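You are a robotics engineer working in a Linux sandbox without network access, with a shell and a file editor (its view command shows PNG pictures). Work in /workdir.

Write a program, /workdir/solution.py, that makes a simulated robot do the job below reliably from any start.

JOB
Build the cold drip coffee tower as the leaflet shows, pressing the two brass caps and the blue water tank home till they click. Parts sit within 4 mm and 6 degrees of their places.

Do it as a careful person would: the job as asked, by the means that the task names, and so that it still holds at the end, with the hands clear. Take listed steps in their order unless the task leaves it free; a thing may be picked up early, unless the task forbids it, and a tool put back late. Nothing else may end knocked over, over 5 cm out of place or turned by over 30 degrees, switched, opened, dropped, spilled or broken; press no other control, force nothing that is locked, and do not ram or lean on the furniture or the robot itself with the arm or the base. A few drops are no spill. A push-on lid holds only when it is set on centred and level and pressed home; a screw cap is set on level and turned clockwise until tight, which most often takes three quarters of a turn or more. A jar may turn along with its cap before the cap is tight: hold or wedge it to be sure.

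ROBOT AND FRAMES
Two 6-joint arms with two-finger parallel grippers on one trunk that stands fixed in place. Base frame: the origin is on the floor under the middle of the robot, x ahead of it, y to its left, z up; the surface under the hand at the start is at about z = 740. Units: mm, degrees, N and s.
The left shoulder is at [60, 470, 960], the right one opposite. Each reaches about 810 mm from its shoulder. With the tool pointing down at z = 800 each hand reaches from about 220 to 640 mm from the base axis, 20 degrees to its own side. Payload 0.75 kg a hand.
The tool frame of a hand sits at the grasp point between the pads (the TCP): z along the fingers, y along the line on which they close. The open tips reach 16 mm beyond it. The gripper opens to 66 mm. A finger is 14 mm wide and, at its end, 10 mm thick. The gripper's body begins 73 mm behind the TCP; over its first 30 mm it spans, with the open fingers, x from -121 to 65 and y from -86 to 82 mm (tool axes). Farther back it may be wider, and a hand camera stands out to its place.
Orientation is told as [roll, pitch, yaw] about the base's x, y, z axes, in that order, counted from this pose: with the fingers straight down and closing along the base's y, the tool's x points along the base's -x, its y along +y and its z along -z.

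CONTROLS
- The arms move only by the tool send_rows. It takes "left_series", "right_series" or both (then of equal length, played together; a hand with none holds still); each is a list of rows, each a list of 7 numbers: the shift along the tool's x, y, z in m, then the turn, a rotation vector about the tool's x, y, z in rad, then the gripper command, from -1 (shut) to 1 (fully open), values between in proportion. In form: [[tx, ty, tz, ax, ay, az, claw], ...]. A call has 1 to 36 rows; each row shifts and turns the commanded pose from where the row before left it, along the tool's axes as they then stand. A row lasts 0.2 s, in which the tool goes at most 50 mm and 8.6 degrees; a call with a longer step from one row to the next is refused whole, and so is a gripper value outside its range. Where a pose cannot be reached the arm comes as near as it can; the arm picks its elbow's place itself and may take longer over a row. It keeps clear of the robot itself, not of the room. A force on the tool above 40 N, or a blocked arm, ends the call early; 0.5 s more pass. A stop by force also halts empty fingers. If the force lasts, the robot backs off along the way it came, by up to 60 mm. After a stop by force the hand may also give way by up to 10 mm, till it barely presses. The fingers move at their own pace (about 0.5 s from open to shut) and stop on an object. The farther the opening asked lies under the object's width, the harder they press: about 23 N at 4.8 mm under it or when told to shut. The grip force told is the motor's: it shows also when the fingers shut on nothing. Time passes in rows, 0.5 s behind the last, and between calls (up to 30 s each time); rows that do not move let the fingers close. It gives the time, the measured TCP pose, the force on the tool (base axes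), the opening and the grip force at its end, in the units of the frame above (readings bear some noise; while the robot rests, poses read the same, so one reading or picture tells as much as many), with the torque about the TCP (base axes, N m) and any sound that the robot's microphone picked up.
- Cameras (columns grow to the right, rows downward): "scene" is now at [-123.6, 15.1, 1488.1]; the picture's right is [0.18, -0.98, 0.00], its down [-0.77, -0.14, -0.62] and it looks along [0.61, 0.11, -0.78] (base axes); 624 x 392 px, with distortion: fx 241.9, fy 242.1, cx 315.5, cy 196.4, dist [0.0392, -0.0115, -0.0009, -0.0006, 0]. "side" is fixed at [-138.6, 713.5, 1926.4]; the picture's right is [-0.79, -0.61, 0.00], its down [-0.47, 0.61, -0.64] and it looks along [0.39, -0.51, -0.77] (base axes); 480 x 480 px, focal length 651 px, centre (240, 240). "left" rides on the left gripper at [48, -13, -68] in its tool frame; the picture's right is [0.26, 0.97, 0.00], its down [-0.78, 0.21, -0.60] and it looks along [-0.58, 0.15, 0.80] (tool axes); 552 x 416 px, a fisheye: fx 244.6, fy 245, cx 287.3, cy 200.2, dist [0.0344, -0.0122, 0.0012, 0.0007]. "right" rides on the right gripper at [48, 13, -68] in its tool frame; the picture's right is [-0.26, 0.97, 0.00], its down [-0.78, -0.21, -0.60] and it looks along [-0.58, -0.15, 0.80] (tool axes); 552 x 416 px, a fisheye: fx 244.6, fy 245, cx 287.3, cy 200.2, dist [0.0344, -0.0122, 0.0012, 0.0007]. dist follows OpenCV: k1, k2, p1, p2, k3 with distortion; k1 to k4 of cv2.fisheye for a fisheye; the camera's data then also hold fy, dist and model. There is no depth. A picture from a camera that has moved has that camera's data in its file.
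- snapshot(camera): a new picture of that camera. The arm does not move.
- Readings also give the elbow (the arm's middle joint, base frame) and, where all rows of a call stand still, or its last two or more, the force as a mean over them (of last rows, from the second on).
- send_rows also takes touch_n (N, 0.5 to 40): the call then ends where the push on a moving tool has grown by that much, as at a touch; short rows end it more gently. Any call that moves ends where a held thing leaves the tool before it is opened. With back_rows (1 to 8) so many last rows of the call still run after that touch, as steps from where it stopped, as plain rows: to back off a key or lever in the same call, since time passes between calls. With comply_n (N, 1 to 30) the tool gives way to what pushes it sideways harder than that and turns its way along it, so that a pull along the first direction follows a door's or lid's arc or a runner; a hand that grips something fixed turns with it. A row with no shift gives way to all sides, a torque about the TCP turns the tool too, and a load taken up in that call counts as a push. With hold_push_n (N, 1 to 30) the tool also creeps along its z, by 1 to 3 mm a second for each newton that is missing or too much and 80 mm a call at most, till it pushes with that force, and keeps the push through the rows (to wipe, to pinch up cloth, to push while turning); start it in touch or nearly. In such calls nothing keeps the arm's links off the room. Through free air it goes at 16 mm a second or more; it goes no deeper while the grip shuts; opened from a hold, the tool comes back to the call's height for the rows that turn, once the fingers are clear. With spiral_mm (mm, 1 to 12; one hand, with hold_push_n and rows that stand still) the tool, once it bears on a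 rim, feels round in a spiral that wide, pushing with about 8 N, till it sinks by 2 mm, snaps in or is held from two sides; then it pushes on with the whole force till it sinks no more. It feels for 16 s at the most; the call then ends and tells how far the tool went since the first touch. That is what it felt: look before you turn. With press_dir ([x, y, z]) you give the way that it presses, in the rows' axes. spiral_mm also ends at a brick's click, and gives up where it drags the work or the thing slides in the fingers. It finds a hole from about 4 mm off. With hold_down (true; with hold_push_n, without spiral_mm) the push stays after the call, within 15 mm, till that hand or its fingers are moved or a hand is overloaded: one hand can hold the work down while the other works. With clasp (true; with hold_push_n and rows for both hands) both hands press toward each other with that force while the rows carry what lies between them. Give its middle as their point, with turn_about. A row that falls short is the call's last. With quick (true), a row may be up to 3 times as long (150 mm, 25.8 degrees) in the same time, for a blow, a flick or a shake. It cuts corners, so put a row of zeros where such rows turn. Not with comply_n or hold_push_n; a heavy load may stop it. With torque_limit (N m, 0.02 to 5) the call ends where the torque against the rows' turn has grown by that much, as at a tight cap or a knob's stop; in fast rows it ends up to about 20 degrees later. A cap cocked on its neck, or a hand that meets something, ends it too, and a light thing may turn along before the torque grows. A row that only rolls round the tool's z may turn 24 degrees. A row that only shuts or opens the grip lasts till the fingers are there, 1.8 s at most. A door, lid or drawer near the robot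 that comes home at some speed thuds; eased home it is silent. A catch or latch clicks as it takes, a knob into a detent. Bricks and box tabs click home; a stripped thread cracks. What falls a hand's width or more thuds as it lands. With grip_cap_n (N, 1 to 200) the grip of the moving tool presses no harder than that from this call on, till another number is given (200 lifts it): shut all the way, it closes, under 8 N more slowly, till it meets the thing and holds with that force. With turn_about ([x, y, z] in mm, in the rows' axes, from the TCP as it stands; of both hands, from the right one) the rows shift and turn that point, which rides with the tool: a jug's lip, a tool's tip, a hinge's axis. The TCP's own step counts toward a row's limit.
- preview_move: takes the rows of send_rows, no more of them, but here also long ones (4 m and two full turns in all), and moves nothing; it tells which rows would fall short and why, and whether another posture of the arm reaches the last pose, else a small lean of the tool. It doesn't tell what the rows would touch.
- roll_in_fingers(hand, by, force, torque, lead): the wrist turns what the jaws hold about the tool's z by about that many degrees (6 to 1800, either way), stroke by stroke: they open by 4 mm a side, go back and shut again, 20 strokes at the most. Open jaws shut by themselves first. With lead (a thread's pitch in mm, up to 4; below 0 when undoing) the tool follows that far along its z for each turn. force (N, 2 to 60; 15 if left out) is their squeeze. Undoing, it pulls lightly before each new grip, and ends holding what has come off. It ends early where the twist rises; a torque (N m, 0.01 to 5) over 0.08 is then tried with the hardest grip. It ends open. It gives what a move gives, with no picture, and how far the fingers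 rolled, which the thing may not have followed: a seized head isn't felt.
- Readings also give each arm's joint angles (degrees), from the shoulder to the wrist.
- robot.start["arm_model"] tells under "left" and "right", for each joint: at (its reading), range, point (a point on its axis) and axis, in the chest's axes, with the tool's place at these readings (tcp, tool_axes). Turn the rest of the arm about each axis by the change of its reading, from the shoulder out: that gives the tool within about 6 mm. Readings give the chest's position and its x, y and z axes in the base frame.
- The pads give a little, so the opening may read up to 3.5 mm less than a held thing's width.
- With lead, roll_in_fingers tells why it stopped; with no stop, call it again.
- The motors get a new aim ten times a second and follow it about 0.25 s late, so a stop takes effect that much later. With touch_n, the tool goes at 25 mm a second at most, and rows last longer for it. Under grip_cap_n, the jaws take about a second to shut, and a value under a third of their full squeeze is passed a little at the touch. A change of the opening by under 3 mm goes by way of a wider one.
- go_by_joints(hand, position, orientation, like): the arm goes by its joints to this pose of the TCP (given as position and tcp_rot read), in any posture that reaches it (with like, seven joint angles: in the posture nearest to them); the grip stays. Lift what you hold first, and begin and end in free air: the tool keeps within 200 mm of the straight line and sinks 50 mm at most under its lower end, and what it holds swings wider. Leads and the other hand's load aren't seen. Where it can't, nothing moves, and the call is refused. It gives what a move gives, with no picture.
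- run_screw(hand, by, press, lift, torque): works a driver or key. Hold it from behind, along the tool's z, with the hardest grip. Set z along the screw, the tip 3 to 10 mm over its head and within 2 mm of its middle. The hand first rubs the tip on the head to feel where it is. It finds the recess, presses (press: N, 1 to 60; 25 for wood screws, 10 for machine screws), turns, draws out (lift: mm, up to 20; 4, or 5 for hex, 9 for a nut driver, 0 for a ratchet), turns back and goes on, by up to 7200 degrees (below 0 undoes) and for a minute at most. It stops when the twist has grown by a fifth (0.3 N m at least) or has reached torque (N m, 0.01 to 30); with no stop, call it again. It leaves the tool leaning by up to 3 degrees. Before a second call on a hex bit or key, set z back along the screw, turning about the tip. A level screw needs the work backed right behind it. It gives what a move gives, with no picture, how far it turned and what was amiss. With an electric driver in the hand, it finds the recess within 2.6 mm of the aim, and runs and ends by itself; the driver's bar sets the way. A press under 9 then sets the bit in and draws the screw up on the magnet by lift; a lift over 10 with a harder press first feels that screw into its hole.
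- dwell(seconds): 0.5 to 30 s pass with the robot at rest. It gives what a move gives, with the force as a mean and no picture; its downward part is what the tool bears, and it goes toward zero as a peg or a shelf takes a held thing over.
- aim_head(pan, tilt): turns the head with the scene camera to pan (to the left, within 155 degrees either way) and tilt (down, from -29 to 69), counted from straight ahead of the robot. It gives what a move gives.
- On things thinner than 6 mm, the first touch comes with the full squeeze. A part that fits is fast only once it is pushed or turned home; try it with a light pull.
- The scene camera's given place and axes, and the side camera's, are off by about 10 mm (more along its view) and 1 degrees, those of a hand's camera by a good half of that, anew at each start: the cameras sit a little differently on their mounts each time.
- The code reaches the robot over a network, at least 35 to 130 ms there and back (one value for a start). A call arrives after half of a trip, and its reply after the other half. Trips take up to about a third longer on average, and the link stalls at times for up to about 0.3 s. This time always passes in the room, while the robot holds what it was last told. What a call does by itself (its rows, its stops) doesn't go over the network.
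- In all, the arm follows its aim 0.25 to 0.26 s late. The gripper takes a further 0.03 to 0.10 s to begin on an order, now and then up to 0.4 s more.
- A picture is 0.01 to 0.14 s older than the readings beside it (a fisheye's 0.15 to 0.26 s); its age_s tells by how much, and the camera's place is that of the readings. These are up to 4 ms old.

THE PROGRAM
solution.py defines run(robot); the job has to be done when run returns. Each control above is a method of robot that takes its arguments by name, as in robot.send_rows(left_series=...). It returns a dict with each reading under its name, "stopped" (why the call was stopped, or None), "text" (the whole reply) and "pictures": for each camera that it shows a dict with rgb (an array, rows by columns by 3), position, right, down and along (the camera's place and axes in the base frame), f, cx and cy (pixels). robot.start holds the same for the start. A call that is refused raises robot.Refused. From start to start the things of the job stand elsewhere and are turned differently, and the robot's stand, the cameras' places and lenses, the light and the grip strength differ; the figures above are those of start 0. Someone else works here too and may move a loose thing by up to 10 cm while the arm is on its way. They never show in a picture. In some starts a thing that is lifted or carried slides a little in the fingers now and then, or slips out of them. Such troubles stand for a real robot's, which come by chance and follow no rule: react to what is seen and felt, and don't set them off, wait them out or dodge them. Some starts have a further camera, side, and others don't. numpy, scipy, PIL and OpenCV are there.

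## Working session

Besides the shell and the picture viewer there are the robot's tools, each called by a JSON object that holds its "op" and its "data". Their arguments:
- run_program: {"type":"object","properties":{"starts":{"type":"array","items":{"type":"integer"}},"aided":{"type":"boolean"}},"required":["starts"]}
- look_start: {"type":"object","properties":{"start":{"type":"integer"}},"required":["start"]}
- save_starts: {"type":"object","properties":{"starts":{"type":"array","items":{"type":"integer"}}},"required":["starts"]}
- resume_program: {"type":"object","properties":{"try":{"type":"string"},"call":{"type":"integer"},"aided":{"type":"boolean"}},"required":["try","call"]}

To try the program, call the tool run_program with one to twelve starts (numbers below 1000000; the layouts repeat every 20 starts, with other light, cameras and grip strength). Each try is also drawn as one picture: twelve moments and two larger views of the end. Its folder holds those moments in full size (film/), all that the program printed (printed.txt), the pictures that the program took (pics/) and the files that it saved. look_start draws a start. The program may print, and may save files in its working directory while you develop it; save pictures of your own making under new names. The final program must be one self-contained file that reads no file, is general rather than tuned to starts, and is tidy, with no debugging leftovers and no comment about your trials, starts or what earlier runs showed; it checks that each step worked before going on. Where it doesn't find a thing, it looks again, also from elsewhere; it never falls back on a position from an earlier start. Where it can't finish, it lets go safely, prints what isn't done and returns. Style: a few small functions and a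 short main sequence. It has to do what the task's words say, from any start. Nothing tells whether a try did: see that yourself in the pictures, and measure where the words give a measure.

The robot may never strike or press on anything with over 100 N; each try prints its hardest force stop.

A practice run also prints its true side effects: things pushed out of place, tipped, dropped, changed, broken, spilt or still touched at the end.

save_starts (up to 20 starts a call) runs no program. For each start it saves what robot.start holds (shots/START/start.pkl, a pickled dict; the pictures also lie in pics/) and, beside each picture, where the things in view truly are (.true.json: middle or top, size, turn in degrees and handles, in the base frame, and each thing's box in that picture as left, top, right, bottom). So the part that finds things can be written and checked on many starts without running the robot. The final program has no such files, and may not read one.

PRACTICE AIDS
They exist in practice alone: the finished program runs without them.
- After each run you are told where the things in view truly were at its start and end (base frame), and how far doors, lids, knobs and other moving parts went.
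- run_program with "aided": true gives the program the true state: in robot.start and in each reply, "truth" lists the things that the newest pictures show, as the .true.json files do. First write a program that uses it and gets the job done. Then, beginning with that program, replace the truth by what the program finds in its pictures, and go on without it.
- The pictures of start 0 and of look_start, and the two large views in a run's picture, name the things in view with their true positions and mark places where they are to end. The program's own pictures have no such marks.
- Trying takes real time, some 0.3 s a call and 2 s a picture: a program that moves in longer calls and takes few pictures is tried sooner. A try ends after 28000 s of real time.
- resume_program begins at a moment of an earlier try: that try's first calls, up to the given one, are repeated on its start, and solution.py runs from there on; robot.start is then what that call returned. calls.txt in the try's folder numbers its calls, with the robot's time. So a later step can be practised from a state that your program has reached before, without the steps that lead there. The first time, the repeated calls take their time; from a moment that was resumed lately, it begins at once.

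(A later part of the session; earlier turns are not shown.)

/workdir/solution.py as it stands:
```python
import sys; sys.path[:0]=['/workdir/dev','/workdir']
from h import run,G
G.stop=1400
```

```bash
cd /workdir; ls; wc -l src/*.py main.py solution.py
```

```text
__pycache__
build.py
dev
good_048.py
main.py
pics
runs
shots
solution.py
src
src_020
src_023
src_028
src_033
src_037
src_040
src_042
src_046
src_047
src_048
start0
tr.py
v
    93 src/00_head.py
    60 src/05_belief.py
   105 src/08_shapes.py
   274 src/10_arm.py
   106 src/15_kinds.py
   172 src/20_picture.py
   177 src/25_find.py
   216 src/30_plan.py
   239 src/40_bench.py
   444 src/50_job.py
  1904 main.py
     3 solution.py
  3793 total
```

```bash
cd /workdir; cat src/00_head.py src/15_kinds.py src/30_plan.py
```

```text
"""Builds the cold drip coffee tower with two camera-guided arms.

Lengths are in mm and angles in radians, unless a name says degrees. Poses are 4 x 4 matrices.
"""
import re
from contextlib import suppress
from dataclasses import dataclass, replace
from functools import cache, cached_property, lru_cache
from itertools import product

import cv2
import numpy as np
from numpy.linalg import norm
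from scipy.spatial import ConvexHull
from scipy.spatial.transform import Rotation

DEG = np.pi / 180
TABLE = 740.0
UP = np.array([0.0, 0.0, 1.0])
RANDOM = np.random.default_rng(0)


class Trouble(Exception):
    """A step did not work."""


# ---------------------------------------------------------------- poses

def still(shape):
    return np.zeros(shape + (4, 4)) + np.eye(4)


def turn(axis, angle):
    """Pose(s) turned about the x, y or z axis (0, 1, 2)."""
    pose, i, j = still(np.shape(angle)), (axis + 1) % 3, (axis + 2) % 3
    pose[..., i, i] = pose[..., j, j] = np.cos(angle)
    pose[..., j, i] = np.sin(angle)
    pose[..., i, j] = -pose[..., j, i]
    return pose


def shift(x, y, z):
    """Shifted pose(s)."""
    pose = still(np.broadcast(x, y, z).shape)
    pose[..., 0, 3], pose[..., 1, 3], pose[..., 2, 3] = x, y, z
    return pose


def twist(step):
    """The pose for a shift and a rotation vector."""
    pose = shift(*step[:3])
    pose[:3, :3] = cv2.Rodrigues(np.array(step[3:6], float))[0]
    return pose


def untwist(pose):
    return np.r_[pose[:3, 3], Rotation.from_matrix(pose[:3, :3]).as_rotvec()]


def adjoint(pose):
    """Carries a small twist from a pose's own axes to its parent's."""
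    axes = pose[:3, :3]
    return np.block([[axes, np.cross(pose[:3, 3], axes.T).T], [np.zeros((3, 3)), axes]])


def inverse(pose):
    return np.linalg.inv(pose)


def apply(pose, points):
    """One point, or rows of points, moved by pose(s)."""
    if np.ndim(points) == 1:
        return pose[..., :3, :3] @ points + pose[..., :3, 3]
    return (pose[..., :3, :3] @ np.swapaxes(points, -1, -2) + pose[..., :3, 3:]).swapaxes(-1, -2)


def yaw_of(pose):
    return np.arctan2(pose[1, 0], pose[0, 0])


def lean_of(pose):
    return np.arccos(np.clip(pose[2, 2], -1, 1))


def spread(mm, degrees):
    """Standard deviations of a twist, each given as one number or three."""
    return np.r_[np.broadcast_to(mm, 3), np.broadcast_to(degrees, 3) * DEG]


TOOL_DOWN = turn(1, np.pi)
SMALL_TWISTS = np.array([twist(step) for step in 1e-4 * np.eye(7, 6)])


# ---------------------------------------------------------------- the things on the table

@lru_cache(8)
def fingers(opening):
    """Both fingers, in the tool's axes."""
    shape = Shape()
    for side in (1, -1):
        tip, waist, knuckle, root = (
            [(x, side * (opening / 2 + y), z) for x, y in ((far, inner), (near, inner), (near, outer), (far, outer))]
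            for far, near, inner, outer, z in ((-3, 7, 0, 1.6, 16), (-14, 13.4, 3.15, 15.9, -16),
                                               (-20, 24, 4.5, 23, -33), (-33, 24, 6, 30, -72)))
        edges = ((tip[0], tip[1]), *list(zip(tip, waist))[:3])
        shape += Shape((Hull(tip + waist), Hull(waist + knuckle + root)), edges)
    return shape


PALM = (block((-25, 25), (-86, 86), (-107, -73)) + block((25, 66), (-35, 35), (-102, -66))
        + block((-125, -25), (-30, 30), (-140, -95)) + lathe((38, -235), (38, -107)))
TUBE = lathe((38, 0), (38, 330))


def hand_skin():
    """Points on the hand, and by how much of the opening each moves along y."""
    finger = [[(x, y, z) for x in xs for y in ys] for xs, ys, z in (
        ((-6, 8), (0, 8), 16), ((-14, 14), (2, 16), -16), ((-20, 24), (4, 23), -33), ((-33, 24), (6, 30), -72))]
    finger = np.vstack([Hull(low + high).skin(step) for low, high, step in zip(finger, finger[1:], (6, 9, 11))])
    body = np.vstack([hull.skin(14) for hull in PALM.hulls])
    return np.vstack([finger, finger * [1, -1, 1], body]), np.repeat([0.5, -0.5, 0], [len(finger), len(finger), len(body)])


HAND_SKIN, HAND_SPREAD = hand_skin()
FOREARM_SKIN = apply(turn(1, np.pi / 2), TUBE.hulls[0].skin(20))


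@dataclass(eq=False)
class Kind:
    """A kind of thing: how it looks, and how it is handled."""
    name: str
    shape: Shape
    tint: tuple             # logs of red to green, blue to green and green, against the table's; and their spread
    width: float = 0        # between the fingers
    pinch: float = 0        # height of the grip
    depth: float = 8        # how far the fingertips pass that height
    entry: float = 0        # how deep it goes into its place
    tilt: float = 70        # the most between the hand and the thing's axis, in degrees
    lifts: tuple = (0,)     # heights above the table at which it may be found
    round: bool = True
    clear: bool = False

    def __post_init__(self):
        self.corners = self.shape.corners
        self.height, self.size = self.corners[:, 2].max(), int(np.ptp(self.corners, axis=0).max())
        self.middle = (self.corners.min(0) + self.corners.max(0)) / 2
        self.barrel = max(self.shape.walls, key=lambda wall: wall[1] + wall[3])[1:] if self.round else None
        self.faint = 0.22 if self.clear else 0.32  # the least edge support for taking it as found


def shelf(hole):
    return slab(180, 56, 0, 9) + rings((5.5, 9), x=72) + rings((5.5, 9), x=-72) + rings((hole, 9))


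def marks(radius, *heights):
    return rings(*((radius + 0.1, z + side) for z in heights for side in (-0.6, 0.6)))


DARK = ((0.28, -0.18, -0.8), (0.06, 0.08, 0.22))
PALE = ((0.14, -0.28, 0.0), (0.04, 0.06, 0.17))
BRASS = ((0.23, -0.72, -0.18), (0.06, 0.17, 0.35))
WHITE = ((0.0, -0.01, 0.38), (0.03, 0.03, 0.13))
STEEL = ((0.0, 0.02, 0.0), (0.03, 0.03, 0.5))
GLASS = ((-0.01, 0.01, 0.06), (0.03, 0.03, 0.15))
AMBER = ((0.17, -0.16, -0.1), (0.06, 0.08, 0.15))
BLUE = ((-0.14, 0.11, 0.0), (0.05, 0.04, 0.15))
PRINT = ((0.03, -0.04, 0.15), (0.06, 0.08, 0.35))

PIN = ((4.4, 20), (4.4, 37.7))
BASE = Kind("base", slab(200, 110, 4, 8.5) + slab(194.6, 104.6, 8.5, 20) + lathe(*PIN, x=72) + lathe(*PIN, x=-72)
            + lathe((34, 20), (34, 26.6)) + rings((30.1, 26.6)), DARK, lifts=(4,), round=False)
BEAKER = Kind("beaker", lathe((28, 0), (28, 70)) + rings((25.7, 70)) + marks(28, 25, 45, 65.1), GLASS, 56, 52, 10, 7, clear=True)
DARK_POST = Kind("dark post", lathe((10.4, 0), (10.4, 92), (4.6, 92), (4.6, 117), (3.3, 119)), DARK,
                 21, 70, 12, 18, 85, (0, 12))
PALE_POST = Kind("pale post", lathe((10.4, 0), (10.4, 80), (4.6, 80), (4.6, 89), (3.45, 89), (3.45, 98.5), (2.1, 100)), PALE,
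                 21, 60, 12, 18, 85, (0, 12))
DARK_SHELF = Kind("dark shelf", shelf(18.5), DARK, 56, 4.5, 7, 27, lifts=(0, 14), round=False)
PALE_SHELF = Kind("pale shelf", shelf(10.5), PALE, 56, 4.5, 7, 20, lifts=(0, 14), round=False)
FUNNEL = Kind("funnel", lathe((15.8, 0), (17.7, 2.6), (17.7, 18), (26, 18), (26, 60)) + rings((22.6, 60)), AMBER,
              52, 45, 10, 18, clear=True)
FILTER = Kind("filter", lathe((21.5, 0), (21.5, 2.5), (2.9, 2.5), (2.9, 15), (5.9, 15), (5.9, 26.4), (4.8, 28)), STEEL,
              12, 23, 5.5, 16, 30)
DISH = Kind("dish", lathe((20.7, 0), (21.8, 2), (21.8, 7), (27.5, 7), (27.5, 17)), WHITE, 55, 13, 6, 7)
CAP = Kind("cap", lathe((11, 0), (11, 12), (9.6, 16.3), (4.8, 20)), BRASS, 22, 10.5, 5, 11)
NOZZLE = Kind("nozzle", lathe((1.8, 0), (1.8, 8.5), (9.4, 8.5), (9.4, 18.5), (17.6, 18.5), (17.6, 34)) + rings((11.2, 34)), BRASS,
              36, 28, 6, 10)
TANK = Kind("tank", lathe((9, 0), (9, 11.5), (24.5, 11.5), (29, 19), (29, 72)) + rings((26.4, 72)) + marks(29, 36.2, 56.2), BLUE,
            58, 50, 10, 12, clear=True)
LID = Kind("lid", lathe((22.7, 0), (22.7, 7.8), (29, 7.8), (29, 12.8), (8.4, 12.8), (8.4, 24.2), (7.2, 26)), DARK, 17.5, 21, 5, 8)
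EASEL = prism([(-214, 0, 0), (214, 0, 0), (214, 143, 260), (-214, 143, 260)], [(-214, 160, 0), (214, 160, 0), (214, 150, 260), (-214, 150, 260)])
LEAFLET = Kind("leaflet", Shape(EASEL.hulls, EASEL.edges[:4]), PRINT, round=False)
STAND = Kind("stand", slab(171, 60, 0, 22.5), WHITE, round=False)
RACK = Kind("rack", slab(230, 50, 0, 12), WHITE, round=False)
RAILS = Kind("rails", block((-52, -38), (-86, 86), (0, 14)) + block((38, 52), (-86, 86), (0, 14)) + slab(76, 14, 0, 9),
             ((0.19, -0.27, -0.3), (0.05, 0.07, 0.25)), round=False)

FIXTURES = [LEAFLET, STAND, RACK, RAILS]
PARTS = [LEAFLET, DARK_SHELF, PALE_SHELF, RAILS, STAND, DARK_POST, DARK_POST, PALE_POST, PALE_POST, RACK,
         DISH, LID, NOZZLE, CAP, CAP, FUNNEL, TANK, FILTER, BEAKER]
# ---------------------------------------------------------------- planning

def gaps(points, obstacles, most=40):
    """How far each set of points (sets, points, 3) stays from the table, the robot's platform, the walls and the obstacles."""
    x, y, z = np.ascontiguousarray(np.moveaxis(points, -1, 0), np.float32)
    mounts = np.maximum(np.sqrt((x - 60) ** 2 + (abs(y) - 470) ** 2) - 90, z - 1020)
    gap = np.minimum(np.minimum(mounts, np.maximum(x - 172, z - 840)).min(1), most)
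    low, high = (np.array([end(values, 1) for values in (x, y, z)]).T for end in (np.min, np.max))
    gap = np.min([gap, low[:, 2] - TABLE, 890 - high[:, 0], 610 - high[:, 1], 610 + low[:, 1]], 0)
    for shape, pose in obstacles:
        corners = np.float32(apply(pose, shape.corners))
        least, greatest = corners.min(0) - most, corners.max(0) + most
        near = np.flatnonzero(((low < greatest) & (high > least)).all(1) & (gap > -5))
        sets, which = np.nonzero(np.all([(values[near] > a) & (values[near] < b) for values, a, b in zip((x, y, z), least, greatest)], 0))
        if len(sets):
            own = apply(np.float32(inverse(pose)), points[near[sets], which])
            np.minimum.at(gap, near[sets], np.min([hull.heights(own).max(0) for hull in shape.hulls], 0).astype(gap.dtype))
    return gap


def hand_points(opening):
    return HAND_SKIN + np.outer(HAND_SPREAD * opening, [0, 1, 0])


def room_for(kind):
    """The opening that passes round a thing."""
    return min(kind.width + 22, OPEN)


def strain(q):
    """How awkward joint angles are: outstretched, near a limit or the wrist's singular point, or twisted."""
    spare = np.minimum((q - LOWEST) / DEG - [4, 4, 3, 4, 3, 4], (HIGHEST - q) / DEG - [4, 0.8, 4, 4, 4, 4])
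    near = np.maximum(1 - spare / [16, 10, 28, 16, 16, 16], 0)
    cost = 5 * (near ** 2).sum(-1) + (q[..., 3] / (90 * DEG)) ** 2 + (q[..., 5] / (150 * DEG)) ** 2
    return np.where((spare > 0).all(-1), cost, np.inf)


def grips(kind, headroom):
    """The ways to hold a kind so high above the table, as hand poses in its own axes, and a cost for each."""
    tilts = np.arange(-kind.tilt, kind.tilt + 1, 3 if kind.round else 7)
    tilts, leans = np.array(list(product(tilts, [0] if kind.round else [-16, -8, 0, 8, 16]))).T
    depths = min(kind.depth, headroom - 2.5) + kind.width / 2 * np.abs(np.sin(leans * DEG))
    poses = shift(0, 0, kind.pinch) @ turn(0, leans * DEG) @ turn(1, -tilts * DEG) @ TOOL_DOWN @ shift(-2, 0, depths - 16)
    return poses, ((tilts - 15) / 40) ** 2 + (leans / 10) ** 2


def spins(kind):
    return turn(2, np.arange(0, 360, 10 if kind.round else 180) * DEG)


def raised(kind, hand):
    """The hand lifted till its open fingers are clear of the thing, or the held thing is clear of its place."""
    return shift(0, 0, max(min(kind.height - kind.pinch, 20) + kind.depth, kind.entry + 7) + 18) @ hand


def visit_costs(arm, kind, hands, obstacles, least):
    """What it costs to take or leave a thing with the hand at each pose: infinite where it can't be done."""
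    stations = np.stack([hands, raised(kind, hands)], -3)
    q = arm.solve(stations)
    costs = strain(q - arm.offset).mean(-1) + (np.ptp(q[..., 3], axis=-1) / (20 * DEG)) ** 2
    costs = np.where(np.isnan(costs), np.inf, costs)
    able = np.isfinite(costs)
    if able.any():
        poses, points = np.float32(stations[able].reshape(-1, 4, 4)), np.float32(hand_points(room_for(kind)))
        tips, rest = (gaps(apply(poses, points[some]), obstacles, 20) for some in (points[:, 2] > -20, points[:, 2] <= -20))
        forearm = gaps(apply(np.float32(arm.frames(q[able].reshape(-1, 6))[1]), np.float32(FOREARM_SKIN)), obstacles, 26)
        gap = np.min([tips + 4, rest, forearm - 6], 0).reshape(-1, 2).min(1)
        costs[able] += np.where(gap > least, (np.maximum(20 - gap, 0) / 7) ** 2, np.inf)
    return costs


@dataclass
class Spot:
    """A place on the bare table."""
    place: np.ndarray
    drop: float = 0
    supports: tuple = ()

    def pose(self):
        return self.place


@dataclass
class Carry:
    """A way to take a thing somewhere: the arm, its hand's pose in the thing's axes, and the thing's goal."""
    cost: float
    arm: Arm = None
    grip: np.ndarray = None
    goal: Spot = None


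def cheapest(carries):
    return min(carries, key=lambda carry: carry.cost, default=Carry(np.inf))


def carry_costs(arm, kind, pose, holds, obstacles, least=4):
    """The least cost of each hold at a pose of the thing, and the turn about its axis that gives it."""
    hands = pose @ spins(kind) @ holds[:, None]
    costs = visit_costs(arm, kind, hands, obstacles, least)
    if lean_of(pose) > 20 * DEG:
        costs += (hands[..., 2, 1] / 0.1) ** 2
    return costs.min(1), spins(kind)[costs.argmin(1)]


def plan_carry(arms, kind, start, goal, obstacles):
    """The cheapest way for one of the arms to carry a thing from a pose to a goal."""
    end, best = shift(0, 0, goal.drop) @ goal.pose(), Carry(np.inf)
    holds, costs = grips(kind, min(apply(pose, [0, 0, kind.pinch])[2] for pose in (start, end)) - TABLE)
    for arm in arms:
        taking, spin = carry_costs(arm, kind, start, holds, obstacles)
        able = np.flatnonzero(costs + taking < best.cost)
        if len(able):
            total = (costs + taking)[able] + carry_costs(arm, kind, end, holds[able], obstacles)[0]
            if total.min() < best.cost:
                best = Carry(total.min(), arm, (spin @ holds)[able[total.argmin()]], goal)
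    return best


def free_spots(arms, kind, table, obstacles):
    """A few spots on the table with room for a kind, those that both arms reach best first."""
    places, radius = np.array(list(product(range(300, 600, 15), range(-330, 331, 15), [TABLE + 100])), float), 55 if kind.round else 100
    ring = [(r * np.cos(a), r * np.sin(a), z) for r, a, z in product(np.linspace(10, radius, 4), np.arange(16) * np.pi / 8, (6, 28))]
    free = gaps(places[:, None] + ring, [(shape, shift(0, 0, 100) @ pose) for shape, pose in obstacles])
    far = np.max([norm(places[:, :2] - arm.shoulder[:2], axis=1) for arm in arms], 0)
    merit, spots = np.where((free > 0) & within(table, places, radius), np.minimum(free, 25) * 3 - far, -np.inf), []
    while len(spots) < 5 and np.isfinite(merit.max()):
        place = places[merit.argmax()]
        merit[norm(places - place, axis=1) < 70] = -np.inf
        spots += [Spot(shift(place[0], place[1], TABLE) @ turn(2, yaw * DEG)) for yaw in ([0] if kind.round else [0, 45, 90, 135])]
    return spots


def plan_relay(arms, kind, start, goal, table, obstacles):
    """The first of two carries that take a thing to its goal by way of a free spot. One on its head is laid on its side there."""
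    best, taken, spots = Carry(np.inf), kind, free_spots(arms, kind, table, obstacles)
    if lean_of(start) > 120 * DEG:
        radius, low, _, high = kind.barrel
        taken = replace(kind, pinch=(3 * low + high) / 4, tilt=180)
        lying = shift(0, 0, radius) @ turn(1, np.pi / 2) @ shift(0, 0, -taken.pinch)
        spots = [Spot(spot.place @ turn(2, yaw * DEG) @ lying) for spot, yaw in product(spots, range(0, 360, 45))]
    for spot in spots:
        first = plan_carry(arms, taken, start, spot, obstacles)
        if first.cost < best.cost:
            first.cost += plan_carry(arms, kind, spot.pose(), goal, obstacles).cost
            best = cheapest([best, first])
    return best


def unseen(arm, hand, points, screens):
    """The share of the points that the camera would not see, with the hand at a pose."""
    camera = hand @ arm.camera.local
    covered = [hidden(apply(inverse(pose), points), apply(inverse(pose), camera[:3, 3]), shape, grow)
               for shape, pose, grow in [(fingers(OPEN), hand, 2)] + [(*screen, 0) for screen in screens]]
    return np.any([~arm.picture.shows(arm.picture.project(apply(inverse(camera), points))), *covered], 0).mean()


def plan_view(arm, points, span, obstacles, screens, eyes):
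    """A pose of the hand from which its camera sees the points from about a span away, and from another side than eyes."""
    middle = points.mean(0)
    turns, dips, spans, aims = np.array(list(product(np.arange(-180, 180, 12), (0, 10, 20, 35, 50, 65), (130, 160, 200, 250, 320, 400), (68, 80, 92)))).T
    hands = (shift(*middle) @ turn(2, turns * DEG) @ turn(1, dips * DEG) @ shift(-spans, 0, 0) @ turn(1, -aims * DEG) @ TOOL_DOWN
             @ shift(*-arm.camera.local[:3, 3]))
    costs = strain(arm.solve(hands) - arm.offset) + np.abs(spans - span) / 30 + ((dips - 10) / 30) ** 2 + (aims - 68) / 50
    for eye in eyes:
        costs += 6 * np.cos(turns * DEG - np.arctan2(*(middle - eye)[1::-1])) ** 2
    able, best = np.flatnonzero(np.isfinite(costs)), (np.inf, None)
    gap = gaps(body_points(arm, arm.solve(hands[able]), np.zeros((0, 3))), obstacles)
    costs[able] += np.where(gap > 18, (40 - gap) / 5, np.inf)
    for k in np.argsort(costs):
        if costs[k] < best[0]:
            best = min(best, (costs[k] + 15 * unseen(arm, hands[k], points, screens), hands[k]), key=lambda pair: pair[0])
    if best[1] is None:
        raise Trouble("there is no place to look from")
    return best[1]


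def body_points(arm, path, load):
    """Points on the hand, its load and the forearm, for each set of joint angles."""
    _, elbow, _, tool = arm.frames(path)
    return np.float32(np.concatenate([apply(tool, np.vstack([hand_points(arm.grip), load])), apply(elbow, FOREARM_SKIN)], 1))


def paced(arm, stops, step):
    """Joint angles through the stops, so that the hand goes about a step at a time, and gently at the ends."""
    fine = np.vstack([np.linspace(a, b, 20) for a, b in zip(stops, stops[1:])])
    lengths = np.maximum(norm(np.diff(arm.tool(fine)[:, :3, 3], axis=0), axis=1), 280 * np.abs(np.diff(fine, axis=0)).max(1))
    along = np.r_[0, np.cumsum(lengths)]
    share = np.linspace(0, 1, int(1.3 * along[-1] / step) + 3)[1:]
    share -= 0.45 * np.sin(2 * np.pi * share) / (2 * np.pi)
    return np.array([np.interp(share * along[-1], along, angles) for angles in fine.T]).T


def plan_route(arm, goal, load, obstacles, room):
    """Joint angles that bring the hand and its load, well clear of everything, to a pose with at least so much room."""
    ends = np.array([arm.hand.pose(), goal])
    first, last = arm.q, arm.solve(goal)
    if np.isnan(last).any():
        raise Trouble("the place is out of reach")
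    here, there = gaps(body_points(arm, np.array([first, last]), load), obstacles)
    if there < room:
        raise Trouble("the hand has no room there")
    least, best = min(here - 3, there - 3, 10), (np.inf, None)
    for attempt in range(200):
        inward = (arm.shoulder - ends[:, :3, 3]) * [1, 1, 0]
        moves = (RANDOM.uniform(0, 1, (2, 1)) * UP + RANDOM.uniform(-0.1, 0.7, (2, 1)) * inward / norm(inward, axis=1, keepdims=True)
                 + RANDOM.normal(0, 0.1, (2, 3))) * min(30 * attempt, 250)
        stops = np.array([first, *arm.solve(shift(*moves.T) @ ends), last]) if attempt else np.array([first, last])
        stops = stops[~np.isnan(stops).any(1)]
        path = paced(arm, stops, 20)
        gap = gaps(body_points(arm, path, load), obstacles)
        crowding = np.sum((np.maximum(35 - gap, 0) / 10) ** 2)
        if gap.min() > least and len(path) / 3 + crowding < best[0]:
            best = (len(path) / 3 + crowding, stops)
        if best[1] is not None and (attempt > 25 or gap.min() > 35):
            return paced(arm, best[1], 32)
    raise Trouble("there is no clear way")
```

```bash
cd /workdir; cp good_048.py solution.py; cat src/40_bench.py
```

```text
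# ---------------------------------------------------------------- the robot and what it knows

# Poses of the left hand that show its half of the table (x, y, z, tilt and turn in degrees); the right hand mirrors them.
LOOKOUTS = np.array([(430, 60, 970, 0, -45), (300, 130, 970, -15, -35), (320, 130, 950, 45, -60), (450, 250, 970, -10, -25),
                     (540, 90, 970, 25, -35), (560, 300, 980, 15, -15), (480, 440, 970, 5, 0), (320, 400, 970, -15, -10)])


class Thing(Node):
    def __init__(self, belief, kind):
        super().__init__(belief)
        self.kind, self.placed, self.lost, self.origin = kind, False, False, None

    def lay(self, pose):
        """Takes the thing to lie loose at about this pose."""
        self.put(None, pose)
        self.waver(2.5)
        self.lost = False

    def leeway(self, mm):
        """The root of a covariance for the ways the thing can move: between the fingertips, in the tower or on the table."""
        pose, spin = self.pose(), 0 if self.kind.round else 0.4
        if self.parent and not isinstance(self.parent, Thing):
            about, moves = self.parent.pose() @ shift(2, 0, 16 - self.kind.depth), spread((1, 0.25, 1), (0.3, 1.2, 0.3))
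        elif self.parent or lean_of(pose) > 3 * DEG or pose[2, 3] > TABLE + 18:
            about, moves = pose @ shift(*self.kind.middle), spread(1, (1.2, 1.2, spin))
        else:
            about, moves = shift(*pose[:3, 3]), spread((1, 1, 0.1), (0.05, 0.05, spin))
        return adjoint(inverse(pose) @ about) * moves * mm

    def waver(self, mm):
        self.belief.fade(self.slot, 1, self.leeway(mm))

    def grasp(self, arm):
        """The fingers have shut on the thing, which centres it between them."""
        self.origin = self.pose()
        self.put(arm.hand, self.origin)
        self.local = shift(0, -apply(self.local, [0, 0, self.kind.pinch])[1], 0) @ self.local
        self.waver(1.5)

    def rest(self, parent, pose, mm, degrees):
        """Takes the thing to stand within about so far of a pose, in the tower or (with no parent) on the table."""
        self.put(parent, pose)
        self.shake(mm, degrees)

    def shake(self, mm, degrees):
        self.loosen(spread((mm, mm, 0.5 * mm), (degrees, degrees, 0 if self.kind.round else 0.4 * mm)))


class Bench:
    def __init__(self, robot):
        self.link, self.belief, self.things, self.base = Link(robot), Belief(), [], None
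        self.arms = self.link.arms = [Arm(self.link, name, self.belief) for name in ("left", "right")]
        self.table = SPOTS[0, 0, :2], SPOTS[-1, -1, :2]
        for arm in self.arms:
            self.learn_mounting(arm)

    def learn_mounting(self, arm):
        """Learns how the camera sits on the hand, by the best of several fits of the fingers in its picture."""
        shape, given, root = fingers(arm.opening), inverse(arm.camera.local), adjoint(arm.camera.local) * MOUNTING
        fits = [track(arm.picture, shape, given, root @ root.T, [], given @ twist(root @ RANDOM.normal(size=6)), 20) for _ in range(10)]
        self.measure(arm, arm.hand, shape, [], guess=arm.camera.pose() @ max(fits, key=lambda fit: fit.support).pose, reach=2)

    def other(self, arm):
        return self.arms[arm is self.arms[0]]

    def held(self, arm):
        return [thing for thing in self.things if thing.parent is arm.hand]

    def holder(self, thing):
        return next(arm for arm in self.arms if thing.parent is arm.hand)

    def loose_parts(self):
        return [thing for thing in self.things if thing.kind not in FIXTURES and not thing.placed]

    def obstacles(self, *without):
        return [(thing.kind.shape, thing.pose()) for thing in self.things if thing not in without and not thing.lost]

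    def screens(self, thing):
        """The things that may hide a thing."""
        return self.obstacles(thing, *(other for other in self.things if other.kind.clear))

    def measure(self, arm, node, shape, screens, leeway=None, guess=None, reach=15):
        """Seeks a shape in the arm's last picture, where it is expected or else within a leeway, and corrects the belief."""
        pose, back = node.pose(), inverse(arm.camera.pose())
        slopes = adjoint(inverse(pose)) @ (node.slopes() - arm.camera.slopes())
        cov, screens = slopes @ self.belief.cov @ slopes.T, [(screen, back @ place) for screen, place in screens]
        fit = track(arm.picture, shape, back @ pose, cov, screens, None if guess is None else back @ guess, reach)
        if leeway is not None and fit.support < 0.8:
            wide = track(arm.picture, shape, back @ pose, cov + leeway @ leeway.T, screens, reach=50)
            glimpse = node.parent is self.base and wide.count < 130
            if wide.support > max(fit.support + 0.1, 0.48) and wide.evidence > 1.2 * fit.evidence + 5 and not glimpse:
                self.belief.fade(node.slot, 1, leeway)
                fit = wide
        if fit.good:
            self.belief.fuse(slopes, fit.information, fit.pull)
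        return fit

    def look(self, arm, focus=None):
        """Takes a picture and measures all things near the camera. Returns the fit of the focus, which may have moved."""
        arm.picture, fits, others = self.link.picture(arm.name), {}, arm.jaws() + self.other(arm).body()
        for thing in sorted(self.things, key=lambda thing: thing is focus):
            to = (inverse(arm.camera.pose()) @ thing.pose())[:3, 3]
            if norm(to) < 450 and to[2] > 0 and not thing.lost and thing.kind not in FIXTURES:
                leeway = thing.leeway(8) if thing is focus and thing.parent is not self.other(arm).hand else None
                fits[thing] = self.measure(arm, thing, thing.kind.shape, others + self.screens(thing), leeway)
        return fits.get(focus, Fit())

    def travel(self, arm, pose, onward=None):
        if not arm.anchored:
            arm.anchor()
        held = self.held(arm)
        load = np.vstack([np.zeros((0, 3))] + [apply(t.local, hull.skin(10)) for t in held for hull in t.kind.shape.hulls])
        path = plan_route(arm, pose, load, self.obstacles(*held) + self.other(arm).body(), 17 if onward is None else -3)
        arm.follow(path)
        if onward is not None:
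            arm.anchor()
            arm.poise(pose, onward)

    def park(self, arm):
        home = shift(*arm.shoulder) @ shift(260, 0, 90) @ TOOL_DOWN
        if norm((home - arm.hand.pose())[:3, 3]) > 40:
            self.travel(arm, home)

    def watch(self, arm, thing, poses, span, eyes, busy=()):
        """Brings the arm's camera to where it would see the thing at some poses, clear of the busy shapes."""
        points = np.vstack([apply(pose, hull.skin(20)) for pose in poses for hull in thing.kind.shape.hulls])
        arm.grip, obstacles = OPEN, self.obstacles() + self.other(arm).body() + list(busy)
        self.travel(arm, plan_view(arm, points, span, obstacles, self.other(arm).body() + self.screens(thing), eyes))

    def tour(self, arm, scatter):
        """Takes the arm round those of its lookouts that it can get to, and yields after a look from each."""
        side, arm.grip = 1 if arm.name == "left" else -1, OPEN
        self.park(self.other(arm))
        for x, y, z, tilt, yaw in LOOKOUTS + scatter * RANDOM.uniform(-1, 1, LOOKOUTS.shape) * [40, 40, 0, 10, 25]:
            with suppress(Trouble):
                self.travel(arm, shift(x, side * y, z) @ turn(2, side * yaw * DEG) @ turn(1, -tilt * DEG) @ TOOL_DOWN)
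                self.look(arm)
                yield

    def view(self, arm):
        return View(arm.picture, arm.camera.pose(), arm.jaws() + self.other(arm).body() + self.obstacles())

    def calibrate(self, arm):
        """Finds the tower's base with an arm whose errors are not yet known."""
        base = self.base
        base.lost = True
        for scatter in (0, 1, 1):
            for _ in self.tour(arm, scatter):
                view = View(arm.picture, arm.camera.pose(), arm.jaws())
                rough = view.back @ find(BASE, [view], self.table, [])[0]
                jaws = [(shape, view.back @ pose) for shape, pose in arm.jaws()]
                fit = track(arm.picture, BASE.shape, rough, np.diag(spread(10, 4) ** 2), jaws, reach=20)
                if fit.support < 0.7 or fit.count < 200:
                    continue
                pose = arm.camera.pose() @ fit.pose
                if arm is self.arms[0]:
                    base.put(None, shift(*pose[:2, 3], TABLE) @ turn(2, yaw_of(pose)))
                    base.loosen(spread((30, 30, 0.2), (0.05, 0.05, 8)))
                guess = max(pose @ spins(BASE), key=lambda pose: pose[:3, 0] @ base.pose()[:3, 0])
                base.lost = not self.measure(arm, base, BASE.shape, arm.jaws(), guess=guess, reach=3).good
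                if not base.lost:
                    return
        raise Trouble("the base is nowhere to be seen")

    def list_things(self, views):
        """Finds each thing in the views. Returns those that need a closer look."""
        doubtful = []
        for kind in PARTS:
            pose, edges = find(kind, views, self.table, self.obstacles())
            thing = Thing(self.belief, kind)
            thing.lay(pose)
            self.things.append(thing)
            thing.lost = edges < kind.faint
            if kind not in FIXTURES and (edges < 1.3 * kind.faint or lean_of(pose) > 0):
                doubtful.append(thing)
            for view in views if not thing.lost else ():
                view.cover(kind.shape, pose)
        return doubtful

    def set_on_holders(self):
        """Raises each post or shelf that seems to stand inside the rack or the rails."""
        holders = self.obstacles(*(thing for thing in self.things if thing.kind not in (RACK, RAILS)))
        for thing in self.loose_parts():
            pose = thing.pose()
            if lean_of(pose) == 0 and gaps(apply(pose, thing.kind.shape.hulls[0].skin(5))[None], holders) < -3:
                thing.local[2, 3] = TABLE + max(thing.kind.lifts)

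    def survey(self):
        """Calibrates both arms on the base, finds all the other things, and goes round once more to measure them."""
        self.base, shots = Thing(self.belief, BASE), []
        self.base.placed, self.things = True, [self.base]
        for arm in self.arms:
            self.calibrate(arm)
            shots += [(self.view(arm), self.base.pose()) for _ in self.tour(arm, 0)]
        for view, base in shots:
            view.back = view.back @ base @ inverse(self.base.pose())
        views = [view for view, _ in shots]
        self.table = table_top(views)
        doubtful = self.list_things(views)
        self.set_on_holders()
        for thing in self.loose_parts():
            thing.waver(4)
        for arm in reversed(self.arms):
            list(self.tour(arm, 0))
        for thing in doubtful:
            pose, lost = thing.pose(), thing.lost
            try:
                self.search(thing)
            except Trouble:
                thing.lay(pose)
                thing.lost = lost

    def close_views(self, thing, span):
        """Views, from several sides, of where a thing is thought to be."""
        views, eyes = [], []
        near, far = sorted(self.arms, key=lambda arm: norm(arm.shoulder - thing.pose()[:3, 3]))
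        for arm in (near, near, far):
            with suppress(Trouble):
                self.park(self.other(arm))
                self.watch(arm, thing, [thing.pose()], span, eyes)
                self.look(arm)
                views.append(self.view(arm))
                eyes.append(arm.camera.pose()[:3, 3])
        return views

    def search(self, thing):
        """Finds a thing anew: near where it was, else all over the table, and makes sure of it from close by."""
        kind, thing.lost, views, toured = thing.kind, True, [], False
        for _ in range(5):
            before = apply(thing.pose(), kind.middle)
            views = views[-19:] + self.close_views(thing, 250)
            pose, edges = find(kind, views, self.table, self.obstacles())
            if edges < kind.faint:
                views += [self.view(arm) for arm in self.arms for _ in self.tour(arm, toured)]
                toured, (pose, edges) = True, find(kind, views, self.table, self.obstacles())
            elif norm(apply(pose, kind.middle) - before) < 50:
                return thing.lay(pose)
            thing.put(None, pose)
        raise Trouble(f"the {kind.name} is nowhere to be seen")
```

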